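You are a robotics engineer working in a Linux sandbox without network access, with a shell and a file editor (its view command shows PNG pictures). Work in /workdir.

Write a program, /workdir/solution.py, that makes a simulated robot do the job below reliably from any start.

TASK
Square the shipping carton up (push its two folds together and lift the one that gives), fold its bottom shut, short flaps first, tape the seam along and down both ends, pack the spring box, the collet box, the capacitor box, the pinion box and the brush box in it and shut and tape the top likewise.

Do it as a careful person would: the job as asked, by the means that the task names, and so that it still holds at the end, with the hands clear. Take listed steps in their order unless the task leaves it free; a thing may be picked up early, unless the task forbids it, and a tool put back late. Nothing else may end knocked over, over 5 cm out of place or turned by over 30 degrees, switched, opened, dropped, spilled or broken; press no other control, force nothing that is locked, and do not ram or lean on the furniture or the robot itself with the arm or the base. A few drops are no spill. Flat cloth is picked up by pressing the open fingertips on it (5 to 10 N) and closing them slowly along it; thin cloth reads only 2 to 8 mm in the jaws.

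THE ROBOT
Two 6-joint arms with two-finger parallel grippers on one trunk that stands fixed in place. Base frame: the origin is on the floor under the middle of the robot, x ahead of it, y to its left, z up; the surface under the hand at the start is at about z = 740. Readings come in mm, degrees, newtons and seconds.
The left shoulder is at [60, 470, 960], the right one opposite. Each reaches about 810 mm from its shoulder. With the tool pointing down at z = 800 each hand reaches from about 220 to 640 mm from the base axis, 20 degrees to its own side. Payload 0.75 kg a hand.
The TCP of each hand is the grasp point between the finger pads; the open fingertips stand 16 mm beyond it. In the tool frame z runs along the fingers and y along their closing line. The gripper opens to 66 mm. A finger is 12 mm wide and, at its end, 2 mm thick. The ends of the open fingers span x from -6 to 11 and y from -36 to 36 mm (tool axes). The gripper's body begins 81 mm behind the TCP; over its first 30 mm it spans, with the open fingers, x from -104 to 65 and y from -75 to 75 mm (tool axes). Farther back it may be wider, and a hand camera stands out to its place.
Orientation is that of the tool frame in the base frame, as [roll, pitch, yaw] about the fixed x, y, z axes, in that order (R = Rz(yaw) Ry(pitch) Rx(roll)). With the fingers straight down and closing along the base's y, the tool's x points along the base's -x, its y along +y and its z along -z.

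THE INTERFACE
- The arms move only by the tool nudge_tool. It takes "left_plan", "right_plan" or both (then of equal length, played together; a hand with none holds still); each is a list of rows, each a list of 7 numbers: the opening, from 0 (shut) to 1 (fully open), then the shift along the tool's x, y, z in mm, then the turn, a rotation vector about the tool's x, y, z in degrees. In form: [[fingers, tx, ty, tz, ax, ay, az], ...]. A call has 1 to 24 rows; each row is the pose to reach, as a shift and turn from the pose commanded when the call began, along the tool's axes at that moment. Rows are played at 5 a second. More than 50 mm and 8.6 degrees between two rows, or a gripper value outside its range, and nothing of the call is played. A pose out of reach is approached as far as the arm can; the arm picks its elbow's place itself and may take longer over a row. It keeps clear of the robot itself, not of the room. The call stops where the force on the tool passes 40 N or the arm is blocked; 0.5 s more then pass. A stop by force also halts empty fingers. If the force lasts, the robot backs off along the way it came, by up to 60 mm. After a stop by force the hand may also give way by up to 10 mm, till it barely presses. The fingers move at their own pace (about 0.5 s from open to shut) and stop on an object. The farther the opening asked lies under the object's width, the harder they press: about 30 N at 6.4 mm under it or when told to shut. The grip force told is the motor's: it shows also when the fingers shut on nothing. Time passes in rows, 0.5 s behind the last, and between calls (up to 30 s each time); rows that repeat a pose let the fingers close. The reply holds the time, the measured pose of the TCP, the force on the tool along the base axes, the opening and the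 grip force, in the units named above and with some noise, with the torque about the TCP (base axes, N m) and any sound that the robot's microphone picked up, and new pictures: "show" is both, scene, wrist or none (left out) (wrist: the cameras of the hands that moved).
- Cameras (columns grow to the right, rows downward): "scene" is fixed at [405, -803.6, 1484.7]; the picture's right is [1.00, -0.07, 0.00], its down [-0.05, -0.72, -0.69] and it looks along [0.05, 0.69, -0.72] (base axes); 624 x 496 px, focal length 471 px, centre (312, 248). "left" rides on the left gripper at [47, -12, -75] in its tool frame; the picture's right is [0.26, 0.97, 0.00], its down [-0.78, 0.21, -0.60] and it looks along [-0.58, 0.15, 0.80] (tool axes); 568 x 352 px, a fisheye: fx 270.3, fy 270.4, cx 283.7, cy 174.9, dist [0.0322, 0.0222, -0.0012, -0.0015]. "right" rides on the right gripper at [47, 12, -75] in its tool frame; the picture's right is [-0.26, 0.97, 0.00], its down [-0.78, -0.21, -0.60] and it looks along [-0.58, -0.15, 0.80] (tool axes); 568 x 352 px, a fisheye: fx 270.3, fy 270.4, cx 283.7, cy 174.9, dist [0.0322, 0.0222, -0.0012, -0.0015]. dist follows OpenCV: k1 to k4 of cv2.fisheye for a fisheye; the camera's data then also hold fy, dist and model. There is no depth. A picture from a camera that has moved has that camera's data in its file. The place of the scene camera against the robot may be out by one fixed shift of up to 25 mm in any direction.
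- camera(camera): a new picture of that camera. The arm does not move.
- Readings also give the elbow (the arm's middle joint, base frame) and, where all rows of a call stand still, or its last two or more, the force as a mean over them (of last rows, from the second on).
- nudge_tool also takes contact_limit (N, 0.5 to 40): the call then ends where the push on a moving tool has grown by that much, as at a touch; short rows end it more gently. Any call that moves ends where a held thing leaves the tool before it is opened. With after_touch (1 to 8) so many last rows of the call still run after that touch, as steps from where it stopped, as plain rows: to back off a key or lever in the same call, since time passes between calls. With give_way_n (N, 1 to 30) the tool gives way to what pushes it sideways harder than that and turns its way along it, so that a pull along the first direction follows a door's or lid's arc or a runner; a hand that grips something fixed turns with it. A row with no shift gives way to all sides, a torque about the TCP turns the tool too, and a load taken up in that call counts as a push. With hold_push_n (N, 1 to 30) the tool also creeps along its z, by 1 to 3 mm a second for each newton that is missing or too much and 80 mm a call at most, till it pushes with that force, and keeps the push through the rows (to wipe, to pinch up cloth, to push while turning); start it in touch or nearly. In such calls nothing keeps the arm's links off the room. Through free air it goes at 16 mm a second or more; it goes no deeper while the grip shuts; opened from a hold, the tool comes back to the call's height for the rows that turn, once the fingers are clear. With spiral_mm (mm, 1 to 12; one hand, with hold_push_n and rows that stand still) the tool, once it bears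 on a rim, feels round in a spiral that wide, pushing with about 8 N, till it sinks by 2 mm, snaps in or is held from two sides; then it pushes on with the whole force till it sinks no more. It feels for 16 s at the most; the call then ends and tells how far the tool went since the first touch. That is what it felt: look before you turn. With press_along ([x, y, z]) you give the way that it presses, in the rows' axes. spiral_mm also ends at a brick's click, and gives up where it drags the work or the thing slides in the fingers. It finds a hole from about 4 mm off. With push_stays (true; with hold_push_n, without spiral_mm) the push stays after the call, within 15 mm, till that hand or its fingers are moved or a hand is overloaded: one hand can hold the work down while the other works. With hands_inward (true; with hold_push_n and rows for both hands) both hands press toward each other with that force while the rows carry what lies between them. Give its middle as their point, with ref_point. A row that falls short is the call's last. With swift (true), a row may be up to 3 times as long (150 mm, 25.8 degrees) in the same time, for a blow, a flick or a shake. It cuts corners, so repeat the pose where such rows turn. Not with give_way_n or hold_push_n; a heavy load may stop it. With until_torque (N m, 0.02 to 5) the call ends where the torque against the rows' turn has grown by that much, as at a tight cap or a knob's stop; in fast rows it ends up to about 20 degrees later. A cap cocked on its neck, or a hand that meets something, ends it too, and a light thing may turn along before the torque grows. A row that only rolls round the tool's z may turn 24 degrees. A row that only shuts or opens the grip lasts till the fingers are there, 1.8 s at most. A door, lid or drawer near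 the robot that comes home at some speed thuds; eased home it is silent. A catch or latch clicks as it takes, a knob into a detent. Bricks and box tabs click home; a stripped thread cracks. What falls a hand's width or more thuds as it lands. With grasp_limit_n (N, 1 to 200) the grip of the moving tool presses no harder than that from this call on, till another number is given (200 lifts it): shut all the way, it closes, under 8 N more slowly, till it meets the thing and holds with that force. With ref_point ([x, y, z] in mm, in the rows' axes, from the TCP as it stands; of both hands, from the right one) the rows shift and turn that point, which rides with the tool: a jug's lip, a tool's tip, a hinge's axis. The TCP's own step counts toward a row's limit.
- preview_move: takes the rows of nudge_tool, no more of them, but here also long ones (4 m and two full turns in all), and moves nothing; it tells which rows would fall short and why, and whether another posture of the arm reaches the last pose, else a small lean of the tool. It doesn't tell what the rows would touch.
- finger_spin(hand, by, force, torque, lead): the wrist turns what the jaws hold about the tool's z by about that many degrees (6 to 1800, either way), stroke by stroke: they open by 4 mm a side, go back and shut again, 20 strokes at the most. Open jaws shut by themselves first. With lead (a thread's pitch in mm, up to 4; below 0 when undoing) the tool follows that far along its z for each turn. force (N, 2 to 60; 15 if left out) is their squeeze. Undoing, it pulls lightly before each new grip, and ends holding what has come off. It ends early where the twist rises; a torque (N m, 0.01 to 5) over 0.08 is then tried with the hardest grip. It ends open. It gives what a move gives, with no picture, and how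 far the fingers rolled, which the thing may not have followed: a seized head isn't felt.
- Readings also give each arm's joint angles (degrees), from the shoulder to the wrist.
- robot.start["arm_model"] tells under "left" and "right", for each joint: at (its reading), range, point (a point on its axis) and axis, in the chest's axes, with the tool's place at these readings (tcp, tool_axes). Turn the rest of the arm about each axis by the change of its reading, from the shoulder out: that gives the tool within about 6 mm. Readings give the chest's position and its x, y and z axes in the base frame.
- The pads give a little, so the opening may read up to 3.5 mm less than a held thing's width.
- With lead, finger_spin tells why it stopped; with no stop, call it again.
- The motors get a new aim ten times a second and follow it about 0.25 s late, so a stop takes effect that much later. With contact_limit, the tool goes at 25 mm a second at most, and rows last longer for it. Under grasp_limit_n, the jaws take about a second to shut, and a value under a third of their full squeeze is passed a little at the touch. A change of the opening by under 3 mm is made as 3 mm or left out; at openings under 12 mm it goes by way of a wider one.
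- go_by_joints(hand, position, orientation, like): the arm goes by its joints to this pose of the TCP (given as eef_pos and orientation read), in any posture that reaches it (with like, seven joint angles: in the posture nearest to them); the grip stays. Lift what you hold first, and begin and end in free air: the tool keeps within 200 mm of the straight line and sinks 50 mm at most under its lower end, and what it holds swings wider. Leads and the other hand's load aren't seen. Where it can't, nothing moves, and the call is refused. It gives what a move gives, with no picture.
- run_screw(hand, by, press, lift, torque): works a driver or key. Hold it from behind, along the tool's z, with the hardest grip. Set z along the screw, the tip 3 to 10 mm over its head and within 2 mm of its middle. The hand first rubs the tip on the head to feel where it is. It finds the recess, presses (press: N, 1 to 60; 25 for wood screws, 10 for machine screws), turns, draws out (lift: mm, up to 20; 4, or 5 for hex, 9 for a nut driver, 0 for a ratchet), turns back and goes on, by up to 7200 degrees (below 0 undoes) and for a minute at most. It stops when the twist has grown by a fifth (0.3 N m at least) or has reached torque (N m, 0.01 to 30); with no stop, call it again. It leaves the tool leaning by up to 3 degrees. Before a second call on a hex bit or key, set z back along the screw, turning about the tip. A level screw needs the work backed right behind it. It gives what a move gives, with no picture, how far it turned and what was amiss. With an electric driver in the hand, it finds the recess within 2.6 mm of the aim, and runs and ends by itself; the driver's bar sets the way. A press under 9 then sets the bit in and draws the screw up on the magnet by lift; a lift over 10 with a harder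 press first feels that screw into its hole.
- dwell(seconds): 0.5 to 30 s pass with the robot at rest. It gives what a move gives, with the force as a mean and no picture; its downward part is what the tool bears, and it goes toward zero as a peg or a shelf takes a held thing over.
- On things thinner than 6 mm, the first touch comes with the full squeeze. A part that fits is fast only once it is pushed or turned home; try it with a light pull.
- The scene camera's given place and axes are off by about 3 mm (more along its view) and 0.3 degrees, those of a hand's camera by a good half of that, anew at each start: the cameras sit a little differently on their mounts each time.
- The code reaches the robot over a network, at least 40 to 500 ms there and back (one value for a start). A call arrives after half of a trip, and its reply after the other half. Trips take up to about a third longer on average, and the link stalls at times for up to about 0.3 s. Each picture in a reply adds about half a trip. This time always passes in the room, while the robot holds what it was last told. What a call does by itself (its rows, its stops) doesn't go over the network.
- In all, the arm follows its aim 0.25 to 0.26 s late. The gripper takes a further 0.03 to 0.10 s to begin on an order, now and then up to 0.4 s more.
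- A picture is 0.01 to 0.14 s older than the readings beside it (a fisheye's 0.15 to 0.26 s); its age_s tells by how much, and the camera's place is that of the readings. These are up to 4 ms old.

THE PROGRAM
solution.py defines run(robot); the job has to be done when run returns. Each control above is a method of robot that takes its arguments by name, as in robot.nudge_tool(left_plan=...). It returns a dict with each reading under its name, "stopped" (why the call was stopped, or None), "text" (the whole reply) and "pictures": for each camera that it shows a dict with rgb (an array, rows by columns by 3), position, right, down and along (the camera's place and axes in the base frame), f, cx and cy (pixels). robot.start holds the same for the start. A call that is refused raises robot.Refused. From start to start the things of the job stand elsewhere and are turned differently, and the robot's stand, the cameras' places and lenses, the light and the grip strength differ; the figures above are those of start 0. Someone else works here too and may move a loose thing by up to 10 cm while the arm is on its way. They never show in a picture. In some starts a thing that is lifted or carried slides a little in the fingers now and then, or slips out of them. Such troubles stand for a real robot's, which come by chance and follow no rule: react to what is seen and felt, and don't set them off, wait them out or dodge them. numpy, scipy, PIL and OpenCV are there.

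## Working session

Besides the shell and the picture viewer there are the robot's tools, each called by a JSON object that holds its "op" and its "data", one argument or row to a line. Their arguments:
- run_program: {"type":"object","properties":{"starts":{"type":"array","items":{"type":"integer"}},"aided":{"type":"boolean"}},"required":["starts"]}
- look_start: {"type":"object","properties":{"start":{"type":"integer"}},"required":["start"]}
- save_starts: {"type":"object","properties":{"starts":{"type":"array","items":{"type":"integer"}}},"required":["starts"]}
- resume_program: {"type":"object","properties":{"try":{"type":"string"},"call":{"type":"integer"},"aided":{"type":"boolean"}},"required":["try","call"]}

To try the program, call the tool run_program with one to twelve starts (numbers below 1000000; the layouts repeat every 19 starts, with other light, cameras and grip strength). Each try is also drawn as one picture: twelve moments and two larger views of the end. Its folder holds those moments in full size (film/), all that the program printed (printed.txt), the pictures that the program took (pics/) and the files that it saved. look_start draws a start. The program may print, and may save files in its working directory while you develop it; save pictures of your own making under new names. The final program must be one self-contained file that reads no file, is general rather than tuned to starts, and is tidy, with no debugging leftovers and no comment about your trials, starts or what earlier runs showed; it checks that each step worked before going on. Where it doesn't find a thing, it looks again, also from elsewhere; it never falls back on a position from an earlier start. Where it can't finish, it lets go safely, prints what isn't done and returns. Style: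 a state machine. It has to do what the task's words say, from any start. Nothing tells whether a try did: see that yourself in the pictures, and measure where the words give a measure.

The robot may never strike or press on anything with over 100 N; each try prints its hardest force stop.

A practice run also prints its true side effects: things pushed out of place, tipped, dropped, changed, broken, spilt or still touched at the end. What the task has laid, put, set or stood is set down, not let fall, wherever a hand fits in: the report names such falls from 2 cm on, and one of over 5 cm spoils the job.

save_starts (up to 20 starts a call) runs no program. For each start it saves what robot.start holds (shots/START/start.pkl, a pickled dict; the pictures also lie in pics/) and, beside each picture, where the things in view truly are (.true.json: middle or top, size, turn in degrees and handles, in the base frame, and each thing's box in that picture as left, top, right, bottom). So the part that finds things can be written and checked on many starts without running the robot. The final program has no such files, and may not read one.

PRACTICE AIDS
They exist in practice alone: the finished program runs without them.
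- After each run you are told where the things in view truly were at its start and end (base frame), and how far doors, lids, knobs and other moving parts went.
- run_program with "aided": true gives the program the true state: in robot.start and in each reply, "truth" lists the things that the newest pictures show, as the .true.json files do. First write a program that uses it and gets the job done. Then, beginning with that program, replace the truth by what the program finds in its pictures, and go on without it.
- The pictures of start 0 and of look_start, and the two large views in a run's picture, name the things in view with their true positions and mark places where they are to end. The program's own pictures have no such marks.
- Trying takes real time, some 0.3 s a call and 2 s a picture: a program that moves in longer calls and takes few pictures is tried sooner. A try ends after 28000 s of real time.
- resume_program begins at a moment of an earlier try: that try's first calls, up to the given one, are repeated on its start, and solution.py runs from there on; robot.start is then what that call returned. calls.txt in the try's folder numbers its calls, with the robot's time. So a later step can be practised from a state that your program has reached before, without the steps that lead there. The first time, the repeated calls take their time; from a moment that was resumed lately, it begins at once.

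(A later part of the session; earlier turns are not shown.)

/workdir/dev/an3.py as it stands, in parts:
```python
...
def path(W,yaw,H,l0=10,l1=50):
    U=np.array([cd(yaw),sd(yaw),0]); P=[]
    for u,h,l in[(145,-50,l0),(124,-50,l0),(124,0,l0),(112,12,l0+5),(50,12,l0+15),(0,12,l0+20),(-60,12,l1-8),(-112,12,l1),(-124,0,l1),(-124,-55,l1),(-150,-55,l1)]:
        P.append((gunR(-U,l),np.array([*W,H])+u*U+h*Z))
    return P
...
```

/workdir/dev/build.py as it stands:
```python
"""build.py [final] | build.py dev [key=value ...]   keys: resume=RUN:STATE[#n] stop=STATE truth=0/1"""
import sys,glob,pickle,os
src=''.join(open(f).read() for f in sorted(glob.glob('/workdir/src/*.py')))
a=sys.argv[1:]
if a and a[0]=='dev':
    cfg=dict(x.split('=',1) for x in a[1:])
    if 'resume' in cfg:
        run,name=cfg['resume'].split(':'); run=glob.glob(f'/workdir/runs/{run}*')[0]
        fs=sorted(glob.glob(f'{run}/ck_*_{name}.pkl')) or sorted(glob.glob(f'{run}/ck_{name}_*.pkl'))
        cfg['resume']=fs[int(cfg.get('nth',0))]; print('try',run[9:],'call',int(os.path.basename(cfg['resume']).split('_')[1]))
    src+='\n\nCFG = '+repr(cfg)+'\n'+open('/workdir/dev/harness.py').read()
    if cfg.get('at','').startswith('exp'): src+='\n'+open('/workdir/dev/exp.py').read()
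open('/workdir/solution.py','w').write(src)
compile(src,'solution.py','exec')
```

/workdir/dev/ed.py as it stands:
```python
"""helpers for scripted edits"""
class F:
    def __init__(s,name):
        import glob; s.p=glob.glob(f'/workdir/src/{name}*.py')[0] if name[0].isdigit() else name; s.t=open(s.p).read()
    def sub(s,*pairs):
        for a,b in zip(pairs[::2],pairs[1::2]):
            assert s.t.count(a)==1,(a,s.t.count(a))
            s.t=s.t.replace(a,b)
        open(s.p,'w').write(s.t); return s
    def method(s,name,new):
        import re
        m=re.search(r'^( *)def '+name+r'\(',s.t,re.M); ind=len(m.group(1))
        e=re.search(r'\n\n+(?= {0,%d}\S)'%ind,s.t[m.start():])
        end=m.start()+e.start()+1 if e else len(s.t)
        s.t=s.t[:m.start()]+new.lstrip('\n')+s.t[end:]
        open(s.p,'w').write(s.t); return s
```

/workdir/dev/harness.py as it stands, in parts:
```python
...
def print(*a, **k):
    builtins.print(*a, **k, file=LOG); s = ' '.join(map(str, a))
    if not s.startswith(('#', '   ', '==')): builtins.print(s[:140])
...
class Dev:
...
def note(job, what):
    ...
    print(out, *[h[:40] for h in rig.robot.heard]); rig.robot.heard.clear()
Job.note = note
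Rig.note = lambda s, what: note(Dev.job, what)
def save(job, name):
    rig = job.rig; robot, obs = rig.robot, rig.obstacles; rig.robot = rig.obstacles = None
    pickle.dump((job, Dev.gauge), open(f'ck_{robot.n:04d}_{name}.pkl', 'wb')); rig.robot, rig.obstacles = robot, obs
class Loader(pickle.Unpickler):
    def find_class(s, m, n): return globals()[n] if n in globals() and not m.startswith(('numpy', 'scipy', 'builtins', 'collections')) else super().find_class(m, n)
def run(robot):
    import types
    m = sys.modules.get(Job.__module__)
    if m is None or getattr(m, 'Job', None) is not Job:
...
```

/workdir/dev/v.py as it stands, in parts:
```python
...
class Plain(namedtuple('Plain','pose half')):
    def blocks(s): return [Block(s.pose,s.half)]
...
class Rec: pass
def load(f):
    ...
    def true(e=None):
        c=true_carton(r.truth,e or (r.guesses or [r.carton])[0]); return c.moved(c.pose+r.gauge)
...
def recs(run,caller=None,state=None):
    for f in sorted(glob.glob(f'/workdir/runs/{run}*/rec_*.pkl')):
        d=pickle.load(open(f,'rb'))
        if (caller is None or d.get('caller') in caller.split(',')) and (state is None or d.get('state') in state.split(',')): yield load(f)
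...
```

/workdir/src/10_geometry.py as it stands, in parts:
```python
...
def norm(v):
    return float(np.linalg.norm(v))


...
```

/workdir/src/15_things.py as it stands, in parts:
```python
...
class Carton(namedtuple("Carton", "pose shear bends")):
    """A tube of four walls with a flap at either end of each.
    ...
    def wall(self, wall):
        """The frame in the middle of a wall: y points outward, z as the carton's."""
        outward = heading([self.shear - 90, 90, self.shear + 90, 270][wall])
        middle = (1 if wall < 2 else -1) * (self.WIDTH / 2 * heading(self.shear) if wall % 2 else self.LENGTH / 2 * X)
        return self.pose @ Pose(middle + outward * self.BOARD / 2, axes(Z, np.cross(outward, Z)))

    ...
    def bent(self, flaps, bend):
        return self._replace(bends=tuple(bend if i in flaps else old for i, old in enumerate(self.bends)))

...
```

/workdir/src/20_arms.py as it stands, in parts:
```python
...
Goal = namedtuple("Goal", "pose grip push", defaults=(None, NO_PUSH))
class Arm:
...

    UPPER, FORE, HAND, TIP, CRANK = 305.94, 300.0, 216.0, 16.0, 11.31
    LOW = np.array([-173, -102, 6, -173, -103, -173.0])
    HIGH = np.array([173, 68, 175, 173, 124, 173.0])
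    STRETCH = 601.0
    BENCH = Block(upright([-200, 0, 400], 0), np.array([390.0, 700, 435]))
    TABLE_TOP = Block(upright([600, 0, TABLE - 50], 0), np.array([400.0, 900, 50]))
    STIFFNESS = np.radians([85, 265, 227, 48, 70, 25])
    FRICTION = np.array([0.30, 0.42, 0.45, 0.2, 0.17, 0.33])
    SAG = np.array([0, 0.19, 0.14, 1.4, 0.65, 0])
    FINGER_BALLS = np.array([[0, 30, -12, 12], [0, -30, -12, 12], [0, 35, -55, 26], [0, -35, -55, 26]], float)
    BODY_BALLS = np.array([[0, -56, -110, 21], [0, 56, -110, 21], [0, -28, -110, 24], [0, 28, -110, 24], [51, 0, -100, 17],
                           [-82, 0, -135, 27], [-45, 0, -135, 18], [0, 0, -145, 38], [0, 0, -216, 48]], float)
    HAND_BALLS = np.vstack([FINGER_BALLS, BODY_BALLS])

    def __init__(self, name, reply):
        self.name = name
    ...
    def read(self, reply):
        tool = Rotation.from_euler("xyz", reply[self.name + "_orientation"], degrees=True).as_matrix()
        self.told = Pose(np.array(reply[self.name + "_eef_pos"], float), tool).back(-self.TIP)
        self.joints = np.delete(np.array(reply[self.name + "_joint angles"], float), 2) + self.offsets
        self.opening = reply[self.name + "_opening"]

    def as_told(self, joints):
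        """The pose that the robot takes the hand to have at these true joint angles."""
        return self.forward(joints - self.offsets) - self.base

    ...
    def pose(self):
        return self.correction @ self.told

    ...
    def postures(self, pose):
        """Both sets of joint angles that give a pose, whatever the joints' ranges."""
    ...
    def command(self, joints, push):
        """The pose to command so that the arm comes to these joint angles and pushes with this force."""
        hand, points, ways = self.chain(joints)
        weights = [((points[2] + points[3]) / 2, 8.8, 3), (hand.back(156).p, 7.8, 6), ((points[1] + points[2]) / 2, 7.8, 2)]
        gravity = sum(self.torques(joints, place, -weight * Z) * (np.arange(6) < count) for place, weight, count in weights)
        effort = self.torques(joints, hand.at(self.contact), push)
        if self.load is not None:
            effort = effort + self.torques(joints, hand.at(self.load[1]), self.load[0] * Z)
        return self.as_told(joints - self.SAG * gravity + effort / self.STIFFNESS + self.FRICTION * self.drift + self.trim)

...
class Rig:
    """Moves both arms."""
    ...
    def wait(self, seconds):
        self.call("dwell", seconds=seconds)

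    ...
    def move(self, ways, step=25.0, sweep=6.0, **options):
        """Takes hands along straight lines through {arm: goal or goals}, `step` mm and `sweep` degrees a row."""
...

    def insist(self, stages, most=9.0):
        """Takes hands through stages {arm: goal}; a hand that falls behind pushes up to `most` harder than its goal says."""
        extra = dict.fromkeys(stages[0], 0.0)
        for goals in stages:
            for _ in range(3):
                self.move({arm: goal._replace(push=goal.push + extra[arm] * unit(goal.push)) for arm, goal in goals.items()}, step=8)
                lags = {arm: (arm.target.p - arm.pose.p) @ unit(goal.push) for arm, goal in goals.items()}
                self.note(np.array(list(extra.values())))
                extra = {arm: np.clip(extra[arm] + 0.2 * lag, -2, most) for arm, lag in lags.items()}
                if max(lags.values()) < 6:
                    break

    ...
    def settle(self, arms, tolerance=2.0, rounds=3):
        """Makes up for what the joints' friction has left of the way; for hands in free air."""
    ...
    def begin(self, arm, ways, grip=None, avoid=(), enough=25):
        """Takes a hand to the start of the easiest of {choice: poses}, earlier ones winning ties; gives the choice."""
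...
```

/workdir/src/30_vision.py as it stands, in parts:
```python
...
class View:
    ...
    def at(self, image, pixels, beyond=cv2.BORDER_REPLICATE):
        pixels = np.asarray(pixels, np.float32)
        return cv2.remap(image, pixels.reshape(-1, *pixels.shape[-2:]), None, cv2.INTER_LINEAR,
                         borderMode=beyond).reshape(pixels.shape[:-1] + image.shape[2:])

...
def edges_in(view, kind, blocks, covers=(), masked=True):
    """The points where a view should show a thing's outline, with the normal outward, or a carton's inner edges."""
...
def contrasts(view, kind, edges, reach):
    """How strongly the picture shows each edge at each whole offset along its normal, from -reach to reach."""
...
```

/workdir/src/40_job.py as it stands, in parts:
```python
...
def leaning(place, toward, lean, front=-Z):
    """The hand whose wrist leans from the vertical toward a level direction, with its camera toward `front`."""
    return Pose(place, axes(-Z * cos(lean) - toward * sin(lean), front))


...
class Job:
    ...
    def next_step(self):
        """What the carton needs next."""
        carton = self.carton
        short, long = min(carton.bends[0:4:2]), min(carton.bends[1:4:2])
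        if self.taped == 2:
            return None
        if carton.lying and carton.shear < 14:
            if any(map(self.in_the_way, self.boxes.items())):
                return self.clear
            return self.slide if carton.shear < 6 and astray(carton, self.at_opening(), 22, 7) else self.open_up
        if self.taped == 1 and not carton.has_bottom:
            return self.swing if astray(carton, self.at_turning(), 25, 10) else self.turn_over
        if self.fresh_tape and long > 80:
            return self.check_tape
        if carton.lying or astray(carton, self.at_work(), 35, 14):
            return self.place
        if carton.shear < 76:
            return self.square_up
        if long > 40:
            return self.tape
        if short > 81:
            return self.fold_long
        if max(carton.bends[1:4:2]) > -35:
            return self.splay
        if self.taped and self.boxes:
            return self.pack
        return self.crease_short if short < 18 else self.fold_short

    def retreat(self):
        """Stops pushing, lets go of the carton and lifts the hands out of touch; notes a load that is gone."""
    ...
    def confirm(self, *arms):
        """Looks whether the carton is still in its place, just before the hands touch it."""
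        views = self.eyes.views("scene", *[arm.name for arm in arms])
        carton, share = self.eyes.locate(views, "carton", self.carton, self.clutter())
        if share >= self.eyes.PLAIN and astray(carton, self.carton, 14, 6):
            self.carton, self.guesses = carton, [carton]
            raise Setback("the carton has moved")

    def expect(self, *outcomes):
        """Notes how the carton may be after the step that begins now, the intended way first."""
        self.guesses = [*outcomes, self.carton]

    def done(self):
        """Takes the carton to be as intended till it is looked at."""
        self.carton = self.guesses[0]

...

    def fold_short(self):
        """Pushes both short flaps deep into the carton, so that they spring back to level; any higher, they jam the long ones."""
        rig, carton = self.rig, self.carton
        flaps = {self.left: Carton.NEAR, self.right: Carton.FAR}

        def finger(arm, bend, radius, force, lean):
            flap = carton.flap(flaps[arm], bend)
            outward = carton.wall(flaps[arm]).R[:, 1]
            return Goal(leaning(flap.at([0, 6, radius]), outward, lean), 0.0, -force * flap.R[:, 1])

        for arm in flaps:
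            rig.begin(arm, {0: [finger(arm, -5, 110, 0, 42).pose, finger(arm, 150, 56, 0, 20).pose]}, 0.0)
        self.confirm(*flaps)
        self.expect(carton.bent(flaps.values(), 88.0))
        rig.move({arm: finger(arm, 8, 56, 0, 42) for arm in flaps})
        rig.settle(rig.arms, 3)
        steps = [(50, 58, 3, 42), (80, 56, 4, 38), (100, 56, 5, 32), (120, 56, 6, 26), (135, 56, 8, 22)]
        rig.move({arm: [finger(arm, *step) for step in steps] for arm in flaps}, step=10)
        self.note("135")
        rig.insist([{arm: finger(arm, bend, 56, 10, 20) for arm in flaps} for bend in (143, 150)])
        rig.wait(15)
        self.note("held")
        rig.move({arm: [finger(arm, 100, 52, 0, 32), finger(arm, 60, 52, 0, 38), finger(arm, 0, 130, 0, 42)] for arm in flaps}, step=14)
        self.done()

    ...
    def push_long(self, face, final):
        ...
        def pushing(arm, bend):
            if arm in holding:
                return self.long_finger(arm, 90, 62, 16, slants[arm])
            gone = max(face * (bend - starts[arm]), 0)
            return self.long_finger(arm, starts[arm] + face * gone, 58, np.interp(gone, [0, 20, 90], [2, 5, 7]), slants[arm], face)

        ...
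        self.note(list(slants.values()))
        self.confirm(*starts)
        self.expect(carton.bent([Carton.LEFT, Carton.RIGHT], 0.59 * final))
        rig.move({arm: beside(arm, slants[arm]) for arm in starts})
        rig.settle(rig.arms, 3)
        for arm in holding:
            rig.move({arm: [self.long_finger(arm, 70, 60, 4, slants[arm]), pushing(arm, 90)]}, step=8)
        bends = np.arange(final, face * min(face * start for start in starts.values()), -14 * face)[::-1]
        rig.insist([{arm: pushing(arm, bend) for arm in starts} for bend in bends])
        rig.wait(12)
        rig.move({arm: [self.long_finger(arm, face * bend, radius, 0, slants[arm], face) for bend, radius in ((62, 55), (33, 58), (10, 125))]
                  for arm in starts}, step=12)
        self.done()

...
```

```bash
cd /workdir && cut -c1-150 runs/094_start0/log.txt | head -70
```

```text
variant 24 46 room [42, 21, 23, 23, 19, 12, 4]
#241 125 l[4 3 1]o0 r[ 2 -4  2]o0 C[ 446 -153  864] y-47 t0 w87 b129/-2/128/-2
#242 (137, 46, 10, 33) l[6 3 3]o0 r[ 1 -2  5]o0 C[ 446 -152  864] y-47 t0 w87 b138/-2/137/-2
#243 (146, 46, 12, 24) l[13  6  5]o0 r[ 2 -1  5]o0 C[ 449 -150  864] y-49 t0 w86 b146/-3/144/-2
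#244 (146, 46, 17, 24) l[13  6  5]o0 r[ 2 -1  5]o0 
#245 (146, 46, 22, 24) l[13  6  5]o0 r[ 2 -2  4]o0 C[ 449 -150  864] y-49 t0 w86 b147/-3/144/-2
#246 held l[13  6  5]o0 r[ 2 -2  4]o0 
#247 off l[  2   1 -12]o0 r[-2  0  6]o0 C[ 446 -149  864] y-49 t0 w87 b88/-1/87/-2
variant 20 42 room [43, 22, 28, 28, 24, 16, 4]
#252 125 l[4 3 0]o0 r[ 5 -5  4]o0 C[ 446 -148  864] y-49 t0 w88 b129/-1/128/-1
#253 (137, 42, 10, 33) l[5 2 3]o0 r[ 4 -3  7]o0 C[ 447 -148  864] y-49 t0 w88 b138/-1/137/-1
#254 (150, 42, 12, 20) l[12  5  5]o0 r[ 2 -1  7]o0 C[ 450 -145  864] y-51 t0 w85 b150/-2/147/-1
#255 (150, 42, 17, 20) l[12  6  4]o0 r[ 2 -2  7]o0 C[ 450 -145  864] y-51 t0 w85 b150/-2/148/-1
!! STOP 256 stopped in row 4 (left hand): the force on the tool passed its limit at 40 N (the readings are from after the stop); the commanded pose is
stopped in row 4 (left hand): the force on the tool passed its limit at 40 N (the readings are from after the stop); the commanded pose is now the mea
variant 24 54 room [43, 22, 17, 18, 15, 9, 2]
#266 125 l[2 2 1]o0 r[ 3 -3  2]o0 C[ 455 -146  864] y-52 t0 w88 b128/-0/128/-1
#267 (137, 54, 10, 33) l[3 1 4]o0 r[ 2 -1  4]o0 C[ 455 -145  864] y-52 t0 w87 b138/-1/137/-1
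#268 (146, 54, 12, 24) l[3 2 4]o0 r[1 1 5]o0 C[ 455 -144  864] y-52 t0 w88 b147/-2/145/-1
#269 (146, 54, 17, 24) l[3 2 3]o0 r[1 0 4]o0 C[ 455 -144  864] y-52 t0 w88 b147/-2/146/-1
!! STOP 270 stopped in row 4 (left hand): the force on the tool passed its limit at 40 N (the readings are from after the stop); the commanded pose is
stopped in row 4 (left hand): the force on the tool passed its limit at 40 N (the readings are from after the stop); the commanded pose is now the mea
variant 20 50 room [43, 22, 21, 21, 18, 11, 2]
#280 125 l[2 2 1]o0 r[ 4 -6  3]o0 C[ 456 -146  864] y-52 t0 w88 b129/-2/128/-1
#281 (137, 50, 10, 33) l[4 1 4]o0 r[ 3 -3  7]o0 C[ 456 -145  864] y-52 t0 w88 b138/-2/137/-1
#282 (150, 50, 12, 20) l[16  7  8]o0 r[1 0 7]o0 C[ 461 -141  864] y-55 t0 w85 b149/-2/145/-1
#283 (150, 50, 17, 20) l[16  7  7]o0 r[ 0 -1  6]o0 C[ 461 -141  864] y-56 t0 w85 b150/-2/146/-1
#284 (150, 50, 22, 20) l[15  7  7]o0 r[ 1 -1  6]o0 
#285 held l[15  7  7]o0 r[ 0 -1  6]o0 C[ 461 -141  864] y-56 t0 w85 b150/-2/147/-1
#286 off l[ 2  0 -8]o0 r[-2  0  7]o0 C[ 450 -138  864] y-53 t0 w87 b92/-1/91/-2
end r=69 cpu=1
```

```bash
cd /workdir && ls runs/084*/ | head -50; grep -n "splay" -A70 runs/084*/printed.txt | cut -c1-170 | head -110
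```

```text
calls.txt
ck_0505_fold_long.pkl
ck_0523_take_gun.pkl
ck_0534_tape.pkl
ck_0592_put_gun.pkl
film
film.png
pics
printed.txt
solution.py
```

```bash
cd /workdir && cut -c1-170 runs/084*/printed.txt | head -70; grep -h -B1 -A6 "fold_short" runs/083*/printed.txt | cut -c1-170 | head -40; python - <<'EOF'
import json
T=json.load(open('/workdir/shots/0/pics/000_scene.true.json'))['things']
for t in T:
    if 'box' in t['name'] or 'inside' in t['name']: print(t)
EOF
```

```text
== #505 t=1563 fold_long C[ 425 -168  790] y-55 t0 w92 b82/-55/84/-60
#509 [(-50, 15), (35, 20)] l[-1 -2 11]o0 r[1 0 0]o0 C[ 425 -168  790] y-55 t0 w92 b82/-55/84/-60
#512 upright l[ -3   3 -22]o0 r[ 3 -2  0]o0 C[ 421 -172  790] y-54 t0 w92 b82/8/84/7
#514 (0, 30) l[15 11 -9]o0 r[-4  2 -1]o0 C[ 429 -158  790] y-45 t0 w90 b84/32/85/27
#515 (45, 90) l[-5 -5  8]o0 r[-5  4  0]o0 C[ 428 -159  790] y-44 t0 w90 b90/90/90/90
== #523 t=1643 take_gun C[ 428 -159  790] y-44 t0 w90 b87/51/87/49
#533 gripped r[0 1 1]o22 C[ 428 -159  790] y-44 t0 w90 b87/51/87/49
   hold [-47.4 -16.4  -9.6] z [ 81.7  -0.5 -57.7] slope 35
== #534 t=1672 tape C[ 428 -159  790] y-44 t0 w90 b87/51/87/49
   hold [-46.8 -17.6 -10.4] z [ 82.4   1.5 -56.7] slope 35
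#541 held l[-10  -2   9]o66 r[ 1  1 -1]o22 C[ 428 -160  790] y-44 t0 w90 b90/89/90/90 roller[149   6  75] lean6 hold[-47 -18 -11] s34
#547 pressed l[-10  -2   9]o66 r[ 1 -2 -7]o23 C[ 429 -160  790] y-44 t0 w90 b90/89/90/90 roller[127  -4 -63] lean13 hold[-50 -19 -10] s35 rip
#548 rolled l[-10  -2   9]o66 r[ 0 -1 -8]o24 C[ 428 -160  790] y-44 t0 w90 b90/89/90/90 roller[126  -7 -28] lean13 hold[-49 -19 -11] s36 rip, snap, rip
#549 overrun l[-10  -2   9]o66 r[-2  4  0]o24 C[ 429 -160  790] y-44 t0 w90 b90/89/90/90 roller[120   2   4] lean13 hold[-49 -18 -11] s35 rip, rip
#556 pressed l[-10  -2   9]o66 r[-3  0  0]o22 C[ 429 -160  790] y-44 t0 w90 b90/90/90/90 roller[104  -6  11] lean12 hold[-51 -18 -12] s35
#557 rolled l[-10  -2   9]o66 r[-2 -1  0]o22  roller[72 -6 11] lean12 hold[-51 -18 -12] s35 rip
#558 rolled l[-10  -2   9]o66 r[-2 -2  0]o22  roller[40 -8 11] lean12 hold[-51 -18 -12] s36 rip
#559 rolled l[-10  -2   9]o66 r[-1 -2  1]o22  roller[ 6 -7 11] lean12 hold[-51 -18 -13] s35 rip
#560 overrun l[-10  -2   9]o66 r[-2 -2  1]o22  roller[ 6 -7 11] lean12 hold[-52 -18 -12] s35
#562 aside l[0 3 9]o0 r[-2  1  0]o22 C[ 430 -161  790] y-45 t0 w90 b90/90/90/90 roller[ 2 -6 30] lean12 hold[-52 -18 -13] s36
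#568 pressed l[0 3 9]o0 r[ 2 -3  0]o22  roller[24 -5 11] lean12 hold[-52 -18 -12] s36 rip
#569 rolled l[0 3 9]o0 r[ 2 -2  0]o22  roller[-16  -7  11] lean12 hold[-52 -19 -13] s36 rip
#570 rolled l[0 3 9]o0 r[ 2 -3  0]o22  roller[-54  -8  11] lean12 hold[-52 -18 -12] s36 rip
#571 rolled l[0 3 9]o0 r[ 2 -4  1]o22  roller[-92  -9  11] lean12 hold[-53 -19 -13] s36 rip
#572 overrun l[0 3 9]o0 r[-5  1 -8]o22  roller[-122  -16    2] lean12 hold[-53 -18 -13] s36 rip
#580 pressed l[1 2 9]o0 r[-2  1 -6]o23 C[ 431 -162  790] y-45 t0 w90 b90/90/90/90 roller[-125   -7  -30] lean51 hold[-58 -17 -13] s36 rip
#581 rolled l[1 2 9]o0 r[-3  0  0]o23  roller[-126   -7  -55] lean50 hold[-58 -18 -14] s36 rip, snap, rip
#582 overrun l[1 2 9]o0 r[-4  0  0]o23 C[ 431 -163  790] y-45 t0 w90 b90/90/90/90 roller[-126   -9  -67] lean50 hold[-58 -18 -13] s36 rip
#588 corner l[1 2 9]o0 r[ 5 -4  9]o24  roller[-114   -6    9] lean51 hold[-58 -17 -14] s36 snap, rip rip
#589 cut l[1 2 9]o0 r[0 1 0]o23  roller[-211   -1   47] lean25 hold[-56 -18 -13] s35 snap
== #592 t=1810 put_gun C[ 428 -159  790] y-44 t0 w90 b87/90/87/90
   hold [-51.7 -15.9 -10.3] z [ 84.8   1.5 -53. ] slope 32
#598 down r[ 9  0 10]o22 C[ 430 -159  790] y-44 t0 w90 b90/90/90/90 roller[418  55 -69] lean84 hold[-54 -14 -11] s66
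#606 [10.0, -7.0, 0.0, 1] r[ 1 -2 -1]o66 
{'name': 'spring box', 'centre': [583.0, 19.0, 753.0], 'size': [60.0, 40.0, 26.0], 'yaw': 175.0, 'tilt': 0, 'foot_top_z': [740.0, 766.0], 'box': [352, 194, 380, 214]}
{'name': 'shipping carton inside', 'top': [387.0, -278.0, 818.0], 'size': [208.0, 138.0], 'yaw': -56.0}
{'name': 'collet box', 'centre': [509.0, 152.0, 755.0], 'size': [70.0, 42.0, 30.0], 'yaw': 123.0, 'tilt': 0, 'foot_top_z': [740.0, 770.0], 'box': [315, 156, 345, 184]}
{'name': 'capacitor box', 'centre': [377.0, 64.0, 756.0], 'size': [66.0, 46.0, 32.0], 'yaw': 170.0, 'tilt': 0, 'foot_top_z': [740.0, 772.0], 'box': [262, 182, 293, 206]}
{'name': 'pinion box', 'centre': [358.0, 172.0, 758.0], 'size': [50.0, 50.0, 36.0], 'yaw': -117.0, 'tilt': 0, 'foot_top_z': [740.0, 776.0], 'box': [256, 153, 283, 180]}
{'name': 'brush box', 'centre': [491.0, -15.0, 752.0], 'size': [56.0, 36.0, 24.0], 'yaw': 129.0, 'tilt': 0, 'foot_top_z': [740.0, 764.0], 'box': [314, 203, 343, 229]}
```

```bash
cd /workdir && cat > /tmp/e.py <<'EOF'
import sys; sys.path.insert(0,'/workdir/dev')
from ed import F
f=F('40')
f.sub('''        if short > 81:
            return self.fold_long
        if max(carton.bends[1:4:2]) > -35:
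            return self.splay
        if self.taped and self.boxes:
            return self.pack
''','''        if self.taped and self.boxes:
            return self.splay if max(carton.bends[1:4:2]) > -35 else self.pack
        if short > 80 or max(carton.bends[1:4:2]) > 25:
            return self.fold_long
''')
f.method('fold_short','''
    def fold_short(self):
        """Pushes both short flaps deep into the carton, so that they spring back to level; any higher, they jam the long ones."""
        rig, carton = self.rig, self.carton
        flaps = {self.left: Carton.NEAR, self.right: Carton.FAR}
        leans = {50: 42, 80: 45, 95: 48, 110: 48, 125: 42, 137: 33, 146: 24}

        def finger(arm, bend, radius, force):
            """The hand leans so far that its body stays beyond the ends of the long flaps."""
            flap, lean = carton.flap(flaps[arm], bend), np.interp(bend, list(leans), list(leans.values()))
            return Goal(leaning(flap.at([0, 8, radius]), carton.wall(flaps[arm]).R[:, 1], lean), 0.0, -force * flap.R[:, 1])

        for arm in flaps:
            rig.begin(arm, {0: [finger(arm, -5, 110, 0).pose, finger(arm, 146, 52, 0).pose]}, 0.0)
        self.confirm(*flaps)
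        self.expect(carton.bent(flaps.values(), 87.0))
        rig.move({arm: finger(arm, 10, 56, 0) for arm in flaps})
        rig.settle(rig.arms, 3)
        rig.move({arm: [finger(arm, bend, 52, bend / 14) for bend in leans] for arm in flaps}, step=8, sweep=4)
        self.note("deep")
        rig.wait(17)
        rig.move({arm: [finger(arm, *step) for step in ((128, 52, 3), (100, 50, 0), (60, 52, 0), (0, 130, 0))] for arm in flaps}, step=14)
        self.done()
''')
f.sub("starts[arm] + face * gone, 58, np.interp","starts[arm] + face * gone, 62, np.interp","rig.insist([{arm: pushing(arm, bend) for arm in starts} for bend in bends])","rig.insist([{arm: pushing(arm, bend) for arm in starts} for bend in bends], 6)")
a=F('20')
a.sub("FRICTION = np.array([0.30, 0.42, 0.45, 0.2, 0.17, 0.33])","FRICTION = np.array([0.30, 0.30, 0.45, 0.2, 0.17, 0.33])\n    DRAG = np.array([0, 0.055, 0, 0, 0, 0])",
"        return self.as_told(joints - self.SAG * gravity + effort / self.STIFFNESS + self.FRICTION * self.drift + self.trim)",
"        friction = (self.FRICTION + self.DRAG * np.abs(gravity)) * self.drift\n        return self.as_told(joints - self.SAG * gravity + effort / self.STIFFNESS + friction + self.trim)",
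"def insist(self, stages, most=9.0):","def insist(self, stages, most):")
h=F('/workdir/dev/harness.py')
h.sub("Job.note = note\n","""Job.note = note
_play = Rig.play; PLAYS = open('plays.txt', 'w', buffering=1)
def play(s, tracks, **o):
    _play(s, tracks, **o)
    for a in tracks:
        sent = min(a.postures(a.sent + a.base), key=lambda q: np.abs(q - a.aim).sum()) + a.offsets
        PLAYS.write(repr((s.robot.n, Dev.state, a.name, bool(a.synced), a.load is not None, *[np.round(v, 3).tolist() for v in (a.aim, a.drift, a.trim, a.push, a.joints, sent)])) + '\\n')
Rig.play = play
""")
EOF
python /tmp/e.py && python dev/build.py dev resume=090_start0:fold_short stop=take_gun
```

```text
try runs/090_start0 call 235
```

{"op": "resume_program", "data": {
  "try": "runs/090_start0",
  "call": 235,
  "aided": true
}}

```text
start 0: the program ran to its end; ended at 697 s after 38 calls; force stops 0; side effects: none; picture: runs/095_start0/film.png
truly, at the start (base frame, mm): shipping carton middle [422.0, -254.0, 742.0], turned -56.0 degrees; spring box middle [583.0, 19.0, 753.0], turned 175.0 degrees; shipping carton inside top [387.0, -278.0, 818.0], turned -56.0 degrees; collet box middle [509.0, 152.0, 755.0], turned 123.0 degrees; capacitor box middle [377.0, 64.0, 756.0], turned 170.0 degrees; pinion box middle [358.0, 172.0, 758.0], turned -117.0 degrees; brush box middle [491.0, -15.0, 752.0], turned 129.0 degrees; shipping carton left bottom flap middle [334.0, -271.0, 748.0], turned to 0.0 degrees (shut 90.0, open 0.0); shipping carton front bottom flap middle [350.0, -302.0, 742.0], turned to 0.0 degrees (shut 90.0, open 0.0); shipping carton left wall middle [402.0, -225.0, 748.0], turned to 2.0 degrees (shut 90.0, open 0.0); shipping carton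 left top flap middle [471.0, -179.0, 748.0], turned to 0.0 degrees (shut 90.0, open 0.0); shipping carton front top flap middle [494.0, -206.0, 742.0], turned to 0.0 degrees (shut 90.0, open 0.0); shipping carton back bottom flap middle [433.0, -427.0, 751.0], turned to 0.0 degrees (shut 90.0, open 0.0); shipping carton back wall middle [505.0, -379.0, 751.0], turned to 178.0 degrees (shut 90.0, open 0.0); shipping carton right bottom flap middle [456.0, -454.0, 744.0], turned to -0.0 degrees (shut 90.0, open 0.0); shipping carton right wall middle [524.0, -408.0, 744.0], turned to 2.0 degrees (shut 90.0, open 0.0)
truly, at the end (base frame, mm): shipping carton middle [408.0, -177.0, 864.0], turned -53.0 degrees; spring box middle [513.0, 258.0, 753.0], turned 40.0 degrees; collet box middle [509.0, 152.0, 755.0], turned 123.0 degrees; capacitor box middle [416.0, 242.0, 756.0], turned 0.0 degrees; pinion box middle [358.0, 172.0, 758.0], turned -117.0 degrees; brush box middle [300.0, 226.0, 752.0], turned 0.0 degrees; shipping carton front bottom flap middle [431.0, -159.0, 937.0], turned to 50.2 degrees (shut 90.0, open 0.0); shipping carton left bottom flap middle [426.0, -75.0, 909.0], turned to 88.8 degrees (shut 90.0, open 0.0); shipping carton left wall middle [404.0, -44.0, 864.0], turned to 87.4 degrees (shut 90.0, open 0.0); shipping carton right bottom flap middle [516.0, -191.0, 909.0], turned to 89.3 degrees (shut 90.0, open 0.0); shipping carton back bottom flap middle [510.0, -108.0, 935.0], turned to 53.2 degrees (shut 90.0, open 0.0); shipping carton front top flap middle [407.0, -177.0, 778.0], turned to -0.9 degrees (shut 90.0, open 0.0); shipping carton right wall middle [538.0, -223.0, 864.0], turned to 87.4 degrees (shut 90.0, open 0.0); shipping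 carton left top flap middle [404.0, -44.0, 782.0], turned to 0.0 degrees (shut 90.0, open 0.0); shipping carton back wall middle [535.0, -90.0, 864.0], turned to 92.6 degrees (shut 90.0, open 0.0); shipping carton right top flap middle [538.0, -223.0, 782.0], turned to 0.1 degrees (shut 90.0, open 0.0)
truly, parts that move: shipping carton left bottom flap turns from 90 (shut) to 0 (open) degrees: 0 at the start, 0 to 143.1 on the way, 88.8 at the end; shipping carton front bottom flap turns from 90 (shut) to 0 (open) degrees: 0 at the start, -1.5 to 85.8 on the way, 50.2 at the end; shipping carton left wall turns from 90 (shut) to 0 (open) degrees: 2 at the start, 2 to 88.2 on the way, 87.4 at the end; shipping carton left top flap turns from 90 (shut) to 0 (open) degrees: 0 at the start, 0 to 0 on the way, 0 at the end; shipping carton front top flap turns from 90 (shut) to 0 (open) degrees: 0 at the start, -2.2 to 1.4 on the way, -0.9 at the end; shipping carton back bottom flap turns from 90 (shut) to 0 (open) degrees: 0 at the start, -3.6 to 90.3 on the way, 53.2 at the end; shipping carton back wall turns from 90 (shut) to 0 (open) degrees: 178 at the start, 91.8 to 178 on the way, 92.6 at the end; shipping carton right bottom flap turns from 90 (shut) to 0 (open) degrees: -0 at the start, -0 to 146.7 on the way, 89.3 at the end
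end r=74 cpu=3
```

```bash
cd /workdir && cut -c1-150 runs/095_start0/log.txt | head -70
```

```text
== #235 t=589 r=0 fold_short
   locate 0.82 d[1 1 0] y0 w1 b0/1/0/-1  C[ 445 -152  864] y-47 t0 w85 b31/-2/30/-1 
#243 deep l[13  3  9]o0 r[ 5 -1  8]o0 C[ 451 -153  864] y-49 t0 w87 b142/-4/143/-2
   carton 0.85 d[2 0 0] y-1 w1 b-1/1/-0/-1  C[ 449 -151  864] y-50 t0 w87 b89/-1/87/-1 
== #251 t=642 r=36 fold_long
#254 [(-53, 42), (15, 32)] l[ 0 -1  5]o0 r[1 0 0]o0 C[ 449 -151  864] y-50 t0 w87 b89/-1/87/-1
   locate 0.91 d[-1  0  0] y-0 w1 b-1/0/-0/1  C[ 449 -151  864] y-50 t0 w87 b89/-1/87/-1 
#259 [0. 0.] l[ 2  3 -2]o0 r[ 0 -1 -1]o0 C[ 450 -150  865] y-50 t0 w88 b89/5/87/6
#260 [0.6 0.2] l[ 8  8 -1]o0 r[ 0 -2 -2]o0 C[ 452 -149  864] y-50 t0 w88 b89/14/87/18
#261 [2.7 0.4] l[ 0  4 -2]o0 r[ 0 -2 -2]o0 C[ 451 -148  864] y-49 t0 w88 b89/22/87/18
#262 [3.  0.6] l[-7 -1 -2]o0 r[ 0 -2 -2]o0 C[ 451 -147  864] y-49 t0 w88 b89/42/88/32
#263 [1.8 0.6] l[-3  2  0]o0 r[-1 -2 -1]o0 C[ 451 -147  864] y-49 t0 w88 b89/52/88/47
#264 [1.5 0.6] l[-15  -6  -7]o0 r[-1 -1 -1]o0 C[ 453 -146  864] y-49 t0 w88 b89/73/89/60
#265 [-1.2  0.6] l[-11  -4  -5]o0 r[ 0  0 -1]o0 C[ 454 -145  864] y-48 t0 w88 b90/82/89/76
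#266 [-2.   0.3] l[-7 -2 -1]o0 r[0 0 4]o0 C[ 455 -145  864] y-49 t0 w88 b90/90/90/85
   carton 0.86 d[2 1 0] y-1 w1 b2/1/1/1  C[ 465 -135  864] y-53 t0 w87 b89/53/89/50 
== #273 t=696 r=74 take_gun
end r=74 cpu=3
```

```bash
cd /workdir && cat > /tmp/t.py <<'EOF'
exec(open('/workdir/dev/v.py').read())
R=[r for run in ('090','091','093','095') for r in recs(run,'inspect')]
print(len(R))
def merit(views,c,covers,reach=3,base=0.35):
    b=c.blocks(); s=0
    for v in views:
        e=edges_in(v,'carton',b,covers)
        s+=((np.minimum(contrasts(v,'carton',e,reach).max(1),0.8)-base)*np.where(e.outline,1,0.5)).sum()
    return s
out=[]
for r in R:
    try: T=r.true()
    except Exception as e: continue
    if T.shear<14: continue
    t=time.time(); c,sh=r.E.carton(r.views,r.guesses,r.covers); t1=time.time()-t
    err=np.array(c.bends[:4])-T.bends[:4]
    if np.abs(err).max()>9 or abs(c.shear-T.shear)>5 or norm(c.pose.p-T.pose.p)>10:
        print(r.name,f'{sh:.2f}',np.array(T.bends[:4]).round(),err.round(),round(c.shear-T.shear),(c.pose.p-T.pose.p).round(),f'{t1:.1f}s', 'merit',round(merit(r.views,c,r.covers)),round(merit(r.views,c._replace(bends=T.bends[:4]+c.bends[4:]),r.covers)))
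t=time.time(); merit(r.views,c,r.covers); print(time.time()-t)
EOF
timeout 570 python /tmp/t.py
```

```text
94
090_start0:340 0.81 [87.  5. 89. 53.] [-0. 42.  1.  2.] 1 [ 2.  1. -0.] 1.0s merit 85 126
090_start0:378 0.80 [87.  5. 88. 53.] [-0. 35.  2.  1.] 1 [ 2.  2. -0.] 1.0s merit 88 127
090_start12:270 0.86 [88.  8. 87. 53.] [ 0. 43. -2.  0.] 0 [ 1.  1. -0.] 1.1s merit 104 145
090_start12:287 0.85 [87.  8. 88. 52.] [ 1. 61. -0.  1.] 0 [ 1. -1. -0.] 0.3s merit 107 153
090_start12:383 0.76 [87. 53. 87. 42.] [ 3. 37.  3. 48.] -1 [ 2. -1. -0.] 1.7s merit 95 134
090_start18:101 0.44 [0. 0. 0. 0.] [ 6. -3. 15. -4.] -20 [  4.  12. -14.] 3.0s merit -40 -41
090_start18:106 0.39 [0. 0. 0. 0.] [ 5. 16. -1. 12.] -23 [ -5. -22. -17.] 2.9s merit -64 -61
090_start18:111 0.50 [0. 0. 0. 0.] [ 0. -4.  3. -4.] -26 [  0.  66. -20.] 2.8s merit -38 -37
090_start18:116 0.93 [0. 0. 0. 0.] [21.  0.  0.  3.] -1 [ 1.  3. -0.] 0.5s merit 76 81
090_start5:301 0.85 [88.  4. 87. 53.] [ -1.   1.   2. -30.] 1 [ 2.  5. -0.] 0.3s merit 134 166
090_start5:391 0.81 [87.  3. 89. 53.] [ 1. 32. -2.  1.] 1 [ 1.  4. -0.] 1.0s merit 121 150
090_start5:428 0.81 [86.  4. 88. 51.] [ 1. 44.  2.  2.] 1 [ 2.  3. -0.] 1.0s merit 112 159
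090_start5:445 0.82 [86.  4. 89. 51.] [ 0. 53.  1.  1.] 1 [ 2.  2. -0.] 0.3s merit 133 187
090_start5:551 0.88 [88. 54. 88. 46.] [ 2. 36.  2. 44.] -1 [ 3.  1. -0.] 0.8s merit 144 199
090_start5:571 0.81 [88. 53. 87. 46.] [ 2. 37.  3. 44.] 2 [ 2.  2. -0.] 0.2s merit 134 190
090_start5:613 0.62 [-0.  1.  0.  4.] [-5.  8.  8.  4.] -1 [ 10.  17. -33.] 1.9s merit -4 -2
090_start5:628 0.59 [-0.  1.  0. 44.] [  0.  13.   6. -38.] -1 [ 11.  18. -34.] 1.6s merit 18 -33
090_start5:633 0.61 [-0.  1.  0. 44.] [ -0.   8.   4. -32.] -1 [  9.  14. -34.] 1.6s merit 6 -32
090_start5:650 0.58 [-0.  1.  0. 46.] [ -2.  13.   7. -42.] -2 [ 13.  21. -33.] 1.7s merit 18 -37
090_start5:655 0.60 [-0.  1.  0. 46.] [ -2.  10.   8. -38.] -2 [ 11.  18. -33.] 1.6s merit 1 -52
090_start5:672 0.57 [-0.  1.  0. 47.] [ -1.  14.   7. -42.] -2 [ 13.  20. -34.] 1.7s merit 15 -42
090_start5:677 0.56 [-0.  1.  0. 47.] [ -1.  13.   6. -40.] -2 [ 10.  16. -34.] 1.7s merit 12 -26
090_start5:682 0.70 [-0.  1.  0. 47.] [ -2.  15.   2. -46.] -1 [ 13.  21. -34.] 1.7s merit 44 -12
090_start5:699 0.63 [-2.  0.  0. 47.] [ -2.  17.   5. -46.] -1 [ 12.  20. -34.] 1.8s merit 18 -30
090_start5:716 0.64 [-4.  0.  0. 47.] [  1.  18.  -1. -43.] -1 [ 16.  21. -34.] 1.8s merit 39 -27
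093_start0:277 0.89 [ 31. -62.  30. -79.] [ 2. 14.  2. -2.] 1 [ 1.  1. -0.] 0.3s merit 165 164
093_start0:296 0.79 [ 31. -76.  30. -74.] [ 3. 23.  1. -2.] 1 [ 2.  0. -0.] 1.9s merit 144 157
0.011886119842529297
```

```bash
cd /workdir && for s in 5 12 18; do echo "-- $s"; awk '/ open_up$/{p=1} / crease_short$/{p=0} p' runs/090_start$s/log.txt | cut -c1-140 | head -42; done
```

```text
-- 5
== #157 t=379 r=210 open_up
   locate 0.94 d[ 0 -1  0] y-1 w0 b0/0/0/-0  C[457 -81 746] y-79 t0 w2 b0/0/0/0 
#165 ('down', 406) l[-1  1 -1]o3 r[0 0 3]o14 C[457 -81 746] y-79 t0 w2 b0/0/0/0
#166 ('touch', -4) l[1 5 0]o3 r[-7  8 -2]o13 C[455 -74 746] y-80 t0 w2 b0/0/0/0
#167 ('touch', -5) l[0 0 0]o3 r[-1  0  0]o13 C[456 -74 746] y-80 t0 w2 b0/0/0/0
#168 ('pushed', -11) l[0 1 0]o2 r[ 0 -5  1]o11 C[455 -71 762] y-80 t0 w14 b0/0/0/0
#169 ('45', -56) l[0 1 0]o2 r[ 5 -2  4]o24 C[452 -47 803] y-79 t0 w52 b0/0/0/0
#170 95 l[0 1 0]o2 r[ 19 -23  -3]o23 C[453 -37 829] y-78 t1 w120 b0/0/0/0
#172 let go l[0 1 0]o3 r[0 0 1]o24 C[463 -68 801] y-81 t0 w50 b0/0/0/0
   carton 0.95 d[3 2 0] y-1 w-0 b-1/1/0/-3  C[463 -68 801] y-81 t0 w49 b0/0/0/0 
== #178 t=438 r=250 place
   locate 0.96 d[ 1 -2 -1] y0 w-1 b-0/-1/0/1  C[463 -68 801] y-81 t0 w49 b0/0/0/0 
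#182 (35, 20, -55, 1) r[-2  0  1]o66 C[463 -68 801] y-81 t0 w49 b0/0/0/0
#183 around r[0 0 3]o66 
#185 pinched r[ 3 -3 -1]o2 C[437 -76 837] y-83 t22 w46 b0/-11/0/0
#186 carried r[ 2 -1  2]o2 C[ 454 -193  873] y-55 t4 w70 b0/-1/0/0
   carton 0.95 d[2 4 0] y-1 w1 b3/4/2/-1  C[ 452 -200  864] y-54 t0 w70 b0/-4/0/0 
== #195 t=480 r=278 place
   locate 0.90 d[0 6 0] y-1 w1 b-2/4/-6/2  C[ 452 -200  864] y-54 t0 w70 b0/-4/0/0 
#199 (0, 0, 0, 1) r[-2 -1  1]o66 C[ 452 -200  864] y-54 t0 w70 b0/-4/0/0
#200 around r[-1 -1  1]o66 
#202 pinched r[-1 -1  1]o2 C[ 454 -199  864] y-55 t0 w70 b0/-4/0/-0
#203 carried r[-2  1  3]o2 C[ 443 -162  873] y-44 t1 w70 b0/-4/0/-2
   carton 0.89 d[2 4 0] y-1 w1 b1/3/1/-2  C[ 442 -161  864] y-44 t0 w70 b0/-4/0/-1 
== #211 t=514 r=304 square_up
#215 [(50, 1), (0, 1)] l[-2  0  9]o36 r[ 0 -1  7]o36 C[ 442 -161  864] y-44 t0 w70 b0/-4/0/-1
   locate 0.91 d[2 3 0] y-0 w1 b1/1/1/-1  C[ 442 -161  864] y-44 t0 w70 b0/-4/0/-1 
#223 pinched l[ 3  0 11]o2 r[-2  1 -2]o2 C[ 445 -154  865] y-44 t1 w70 b0/4/1/-1
#224 90 l[ 1  2 -6]o2 r[-4  2  3]o2 C[ 448 -149  875] y-45 t8 w88 b0/-1/-2/7
#225 138 l[-4 -1 -7]o2 r[ 0  2 -4]o3 C[ 388 -130  870] y-45 t8 w135 b-4/-4/-2/9
#226 held l[-5 -2 -7]o2 r[-2  1 -3]o3 C[ 387 -130  871] y-45 t9 w135 b-4/-4/-2/9
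#227 down l[-1  1  7]o2 r[-1  1  4]o2 C[ 446 -154  866] y-44 t4 w85 b-2/1/-1/3
   carton 0.90 d[3 3 0] y-1 w1 b2/4/1/-4  C[ 446 -143  864] y-47 t0 w86 b-1/-2/-1/1 
-- 12
== #136 t=326 r=171 open_up
   locate 0.97 d[-1  0  0] y-1 w0 b0/0/-0/0  C[ 462 -192  747] y-75 t0 w2 b-0/0/0/0 
#144 ('down', 409) l[-1  3 -1]o4 r[-1 -1 -1]o14 C[ 462 -192  746] y-75 t0 w2 b-0/0/0/0
#145 ('touch', -7) l[ 0 -1  0]o3 r[-2  6  1]o14 C[ 460 -186  746] y-76 t0 w2 b-0/0/0/0
#146 ('touch', -8) l[0 0 0]o2 r[0 1 0]o13 
#147 ('pushed', -12) l[0 0 0]o2 r[-1 -7 -1]o12 C[ 459 -185  759] y-76 t0 w12 b-0/0/0/0
#148 ('45', -52) l[ 0  1 -1]o2 r[  0 -10   0]o24 C[ 453 -163  799] y-76 t0 w48 b-0/0/0/0
#149 95 l[1 1 0]o3 r[ 11 -26  -5]o22 C[ 456 -152  828] y-75 t0 w122 b-0/0/0/0
#151 let go l[1 1 0]o4 r[ 0  2 -1]o24 C[ 458 -171  814] y-76 t7 w56 b-0/0/0/0
   carton 0.92 d[1 0 0] y-0 w0 b-1/-0/-0/-3  C[ 476 -243  812] y-75 t0 w65 b-0/0/0/0 
== #158 t=387 r=209 place
   locate 0.93 d[ 2 -1  0] y-0 w-0 b-4/-0/-0/-4  C[ 476 -243  812] y-75 t0 w65 b-0/0/0/0 
#162 (25, -40, -55, 1) r[0 0 3]o66 C[ 476 -243  812] y-75 t0 w65 b-0/0/0/0
#163 around r[0 1 2]o66 
#165 pinched r[ 1 -1  0]o2 C[ 451 -246  841] y-78 t17 w56 b-0/-7/-1/0
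#167 carried r[ 1  0 10]o2 C[ 455 -166  878] y-45 t6 w70 b-0/-4/-2/0
   carton 0.91 d[ 3 -1  0] y-0 w-0 b1/2/-1/-1  C[ 451 -170  864] y-45 t0 w71 b-0/-0/-2/0 
== #176 t=431 r=234 square_up
#180 [(50, 1), (0, 1)] l[ 1 -1  8]o36 r[-1 -2  6]o36 C[ 451 -170  864] y-45 t0 w71 b-0/-0/-2/0
   locate 0.93 d[4 0 0] y-1 w0 b-0/1/-1/-1  C[ 451 -170  864] y-45 t0 w71 b-0/-0/-2/0 
#188 pinched l[ 2 -1 11]o2 r[-1 -3  1]o2 C[ 452 -169  865] y-46 t1 w71 b-0/3/-0/1
#189 90 l[ 3  1 -6]o2 r[-1 -1  4]o2 C[ 447 -148  874] y-45 t8 w90 b-0/-1/-2/6
#190 138 l[-3 -1 -7]o2 r[ 3 -3  0]o3 C[ 389 -129  871] y-45 t9 w135 b-4/-4/-2/9
#191 held l[-4 -1 -7]o2 r[ 2 -4  0]o3 C[ 388 -129  872] y-45 t10 w135 b-5/-4/-1/9
#192 down l[1 0 7]o2 r[-2  1 10]o2 C[ 445 -151  868] y-44 t6 w88 b-2/-1/-6/5
   carton 0.84 d[ 3 -1  0] y0 w-0 b1/1/-2/-2  C[ 444 -137  864] y-44 t0 w87 b-1/-0/-1/0 
-- 18
== #80 t=200 r=117 open_up
   locate 0.95 d[ 0 -1  0] y-0 w0 b0/0/0/0  C[463 -88 747] y-91 t0 w2 b0/0/0/0 
#88 ('down', 411) l[-2  3 -4]o2 r[-2 -3 -2]o14 C[463 -88 746] y-91 t0 w2 b0/0/0/0
#89 ('touch', 10) l[0 0 0]o3 r[  1 -11   1]o15 C[463 -88 747] y-91 t0 w2 b0/0/0/0
#90 ('touch', -10) l[-5 -7  1]o2 r[-6 13  0]o14 C[462 -89 747] y-91 t0 w2 b0/0/0/0
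#91 ('pushed', -17) l[ 0 -1  0]o0 r[ 1 -5 -1]o11 C[462 -87 759] y-91 t0 w12 b0/0/0/0
#92 ('45', -57) l[ 1  2 -1]o0 r[ 3 -6  1]o23 C[467 -63 800] y-92 t0 w48 b0/0/0/0
#93 95 l[ 1  3 -1]o1 r[  8 -22 -11]o22 C[471 -51 825] y-92 t2 w122 b0/0/0/0
#95 let go l[ 1  2 -1]o2 r[0 1 2]o24 C[466 -79 814] y-93 t6 w57 b0/0/0/0
   carton 0.44 d[  4  12 -14] y4 w-20 b6/-3/15/-4  C[ 458 -150  814] y-90 t0 w68 b0/0/0/0 3s
inspect: the carton is not in sight
   carton 0.39 d[ -5 -22 -17] y-0 w-23 b5/16/-1/12  C[ 458 -150  814] y-90 t0 w68 b0/0/0/0 3s
inspect: the carton is not in sight
   carton 0.50 d[  0  66 -20] y-1 w-26 b0/-4/3/-4  C[ 458 -150  814] y-90 t0 w68 b0/0/0/0 3s
inspect: the carton is not in sight
   carton 0.93 d[1 3 0] y-0 w-1 b21/0/0/0  C[ 458 -150  814] y-90 t0 w68 b0/0/0/3 
== #116 t=295 r=183 place
   locate 0.91 d[ 1  1 -1] y-1 w-1 b24/-1/0/-12  C[ 458 -150  814] y-90 t0 w68 b0/0/0/0 
#124 (25, -40, -55, 1) r[0 1 6]o66 C[ 458 -150  814] y-90 t0 w68 b0/0/0/0
#125 around r[-1  0  0]o66 
#127 pinched r[ 1 -1 -1]o3 C[ 439 -148  839] y-92 t14 w63 b0/-9/-1/0
#129 carried r[-1  0  4]o2 C[ 453 -168  872] y-45 t4 w74 b0/-2/-2/0
   carton 0.93 d[3 2 0] y-1 w1 b1/5/2/-2  C[ 451 -171  864] y-43 t0 w74 b0/1/-2/0 
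== #138 t=350 r=214 square_up
#142 [(50, 1), (0, 1)] l[-1 -1  8]o36 r[ 1 -1  7]o36 C[ 451 -171  864] y-43 t0 w74 b0/1/-2/0
   locate 0.94 d[2 4 0] y-0 w0 b0/3/1/-2  C[ 451 -171  864] y-43 t0 w74 b0/1/-2/0 
#150 pinched l[ 0 -1  2]o3 r[-1  0 -1]o3 C[ 443 -164  871] y-43 t5 w74 b0/3/5/0
#151 90 l[  2   3 -11]o2 r[-2  0 -2]o2 C[ 440 -147  879] y-45 t7 w89 b0/1/1/3
#152 138 l[ -3   1 -11]o2 r[  2  -1 -10]o4 C[ 383 -124  875] y-46 t10 w135 b-4/-3/1/8
#153 held l[ -4   2 -11]o2 r[ 0 -1 -8]o4 C[ 382 -123  876] y-46 t10 w135 b-4/-3/1/8
#154 down l[7 3 3]o2 r[0 2 5]o3 C[ 443 -147  875] y-46 t5 w89 b-2/2/0/3
   carton 0.93 d[3 2 0] y-1 w2 b-0/5/-0/-4  C[ 434 -137  864] y-52 t0 w87 b-1/1/-2/0 
```

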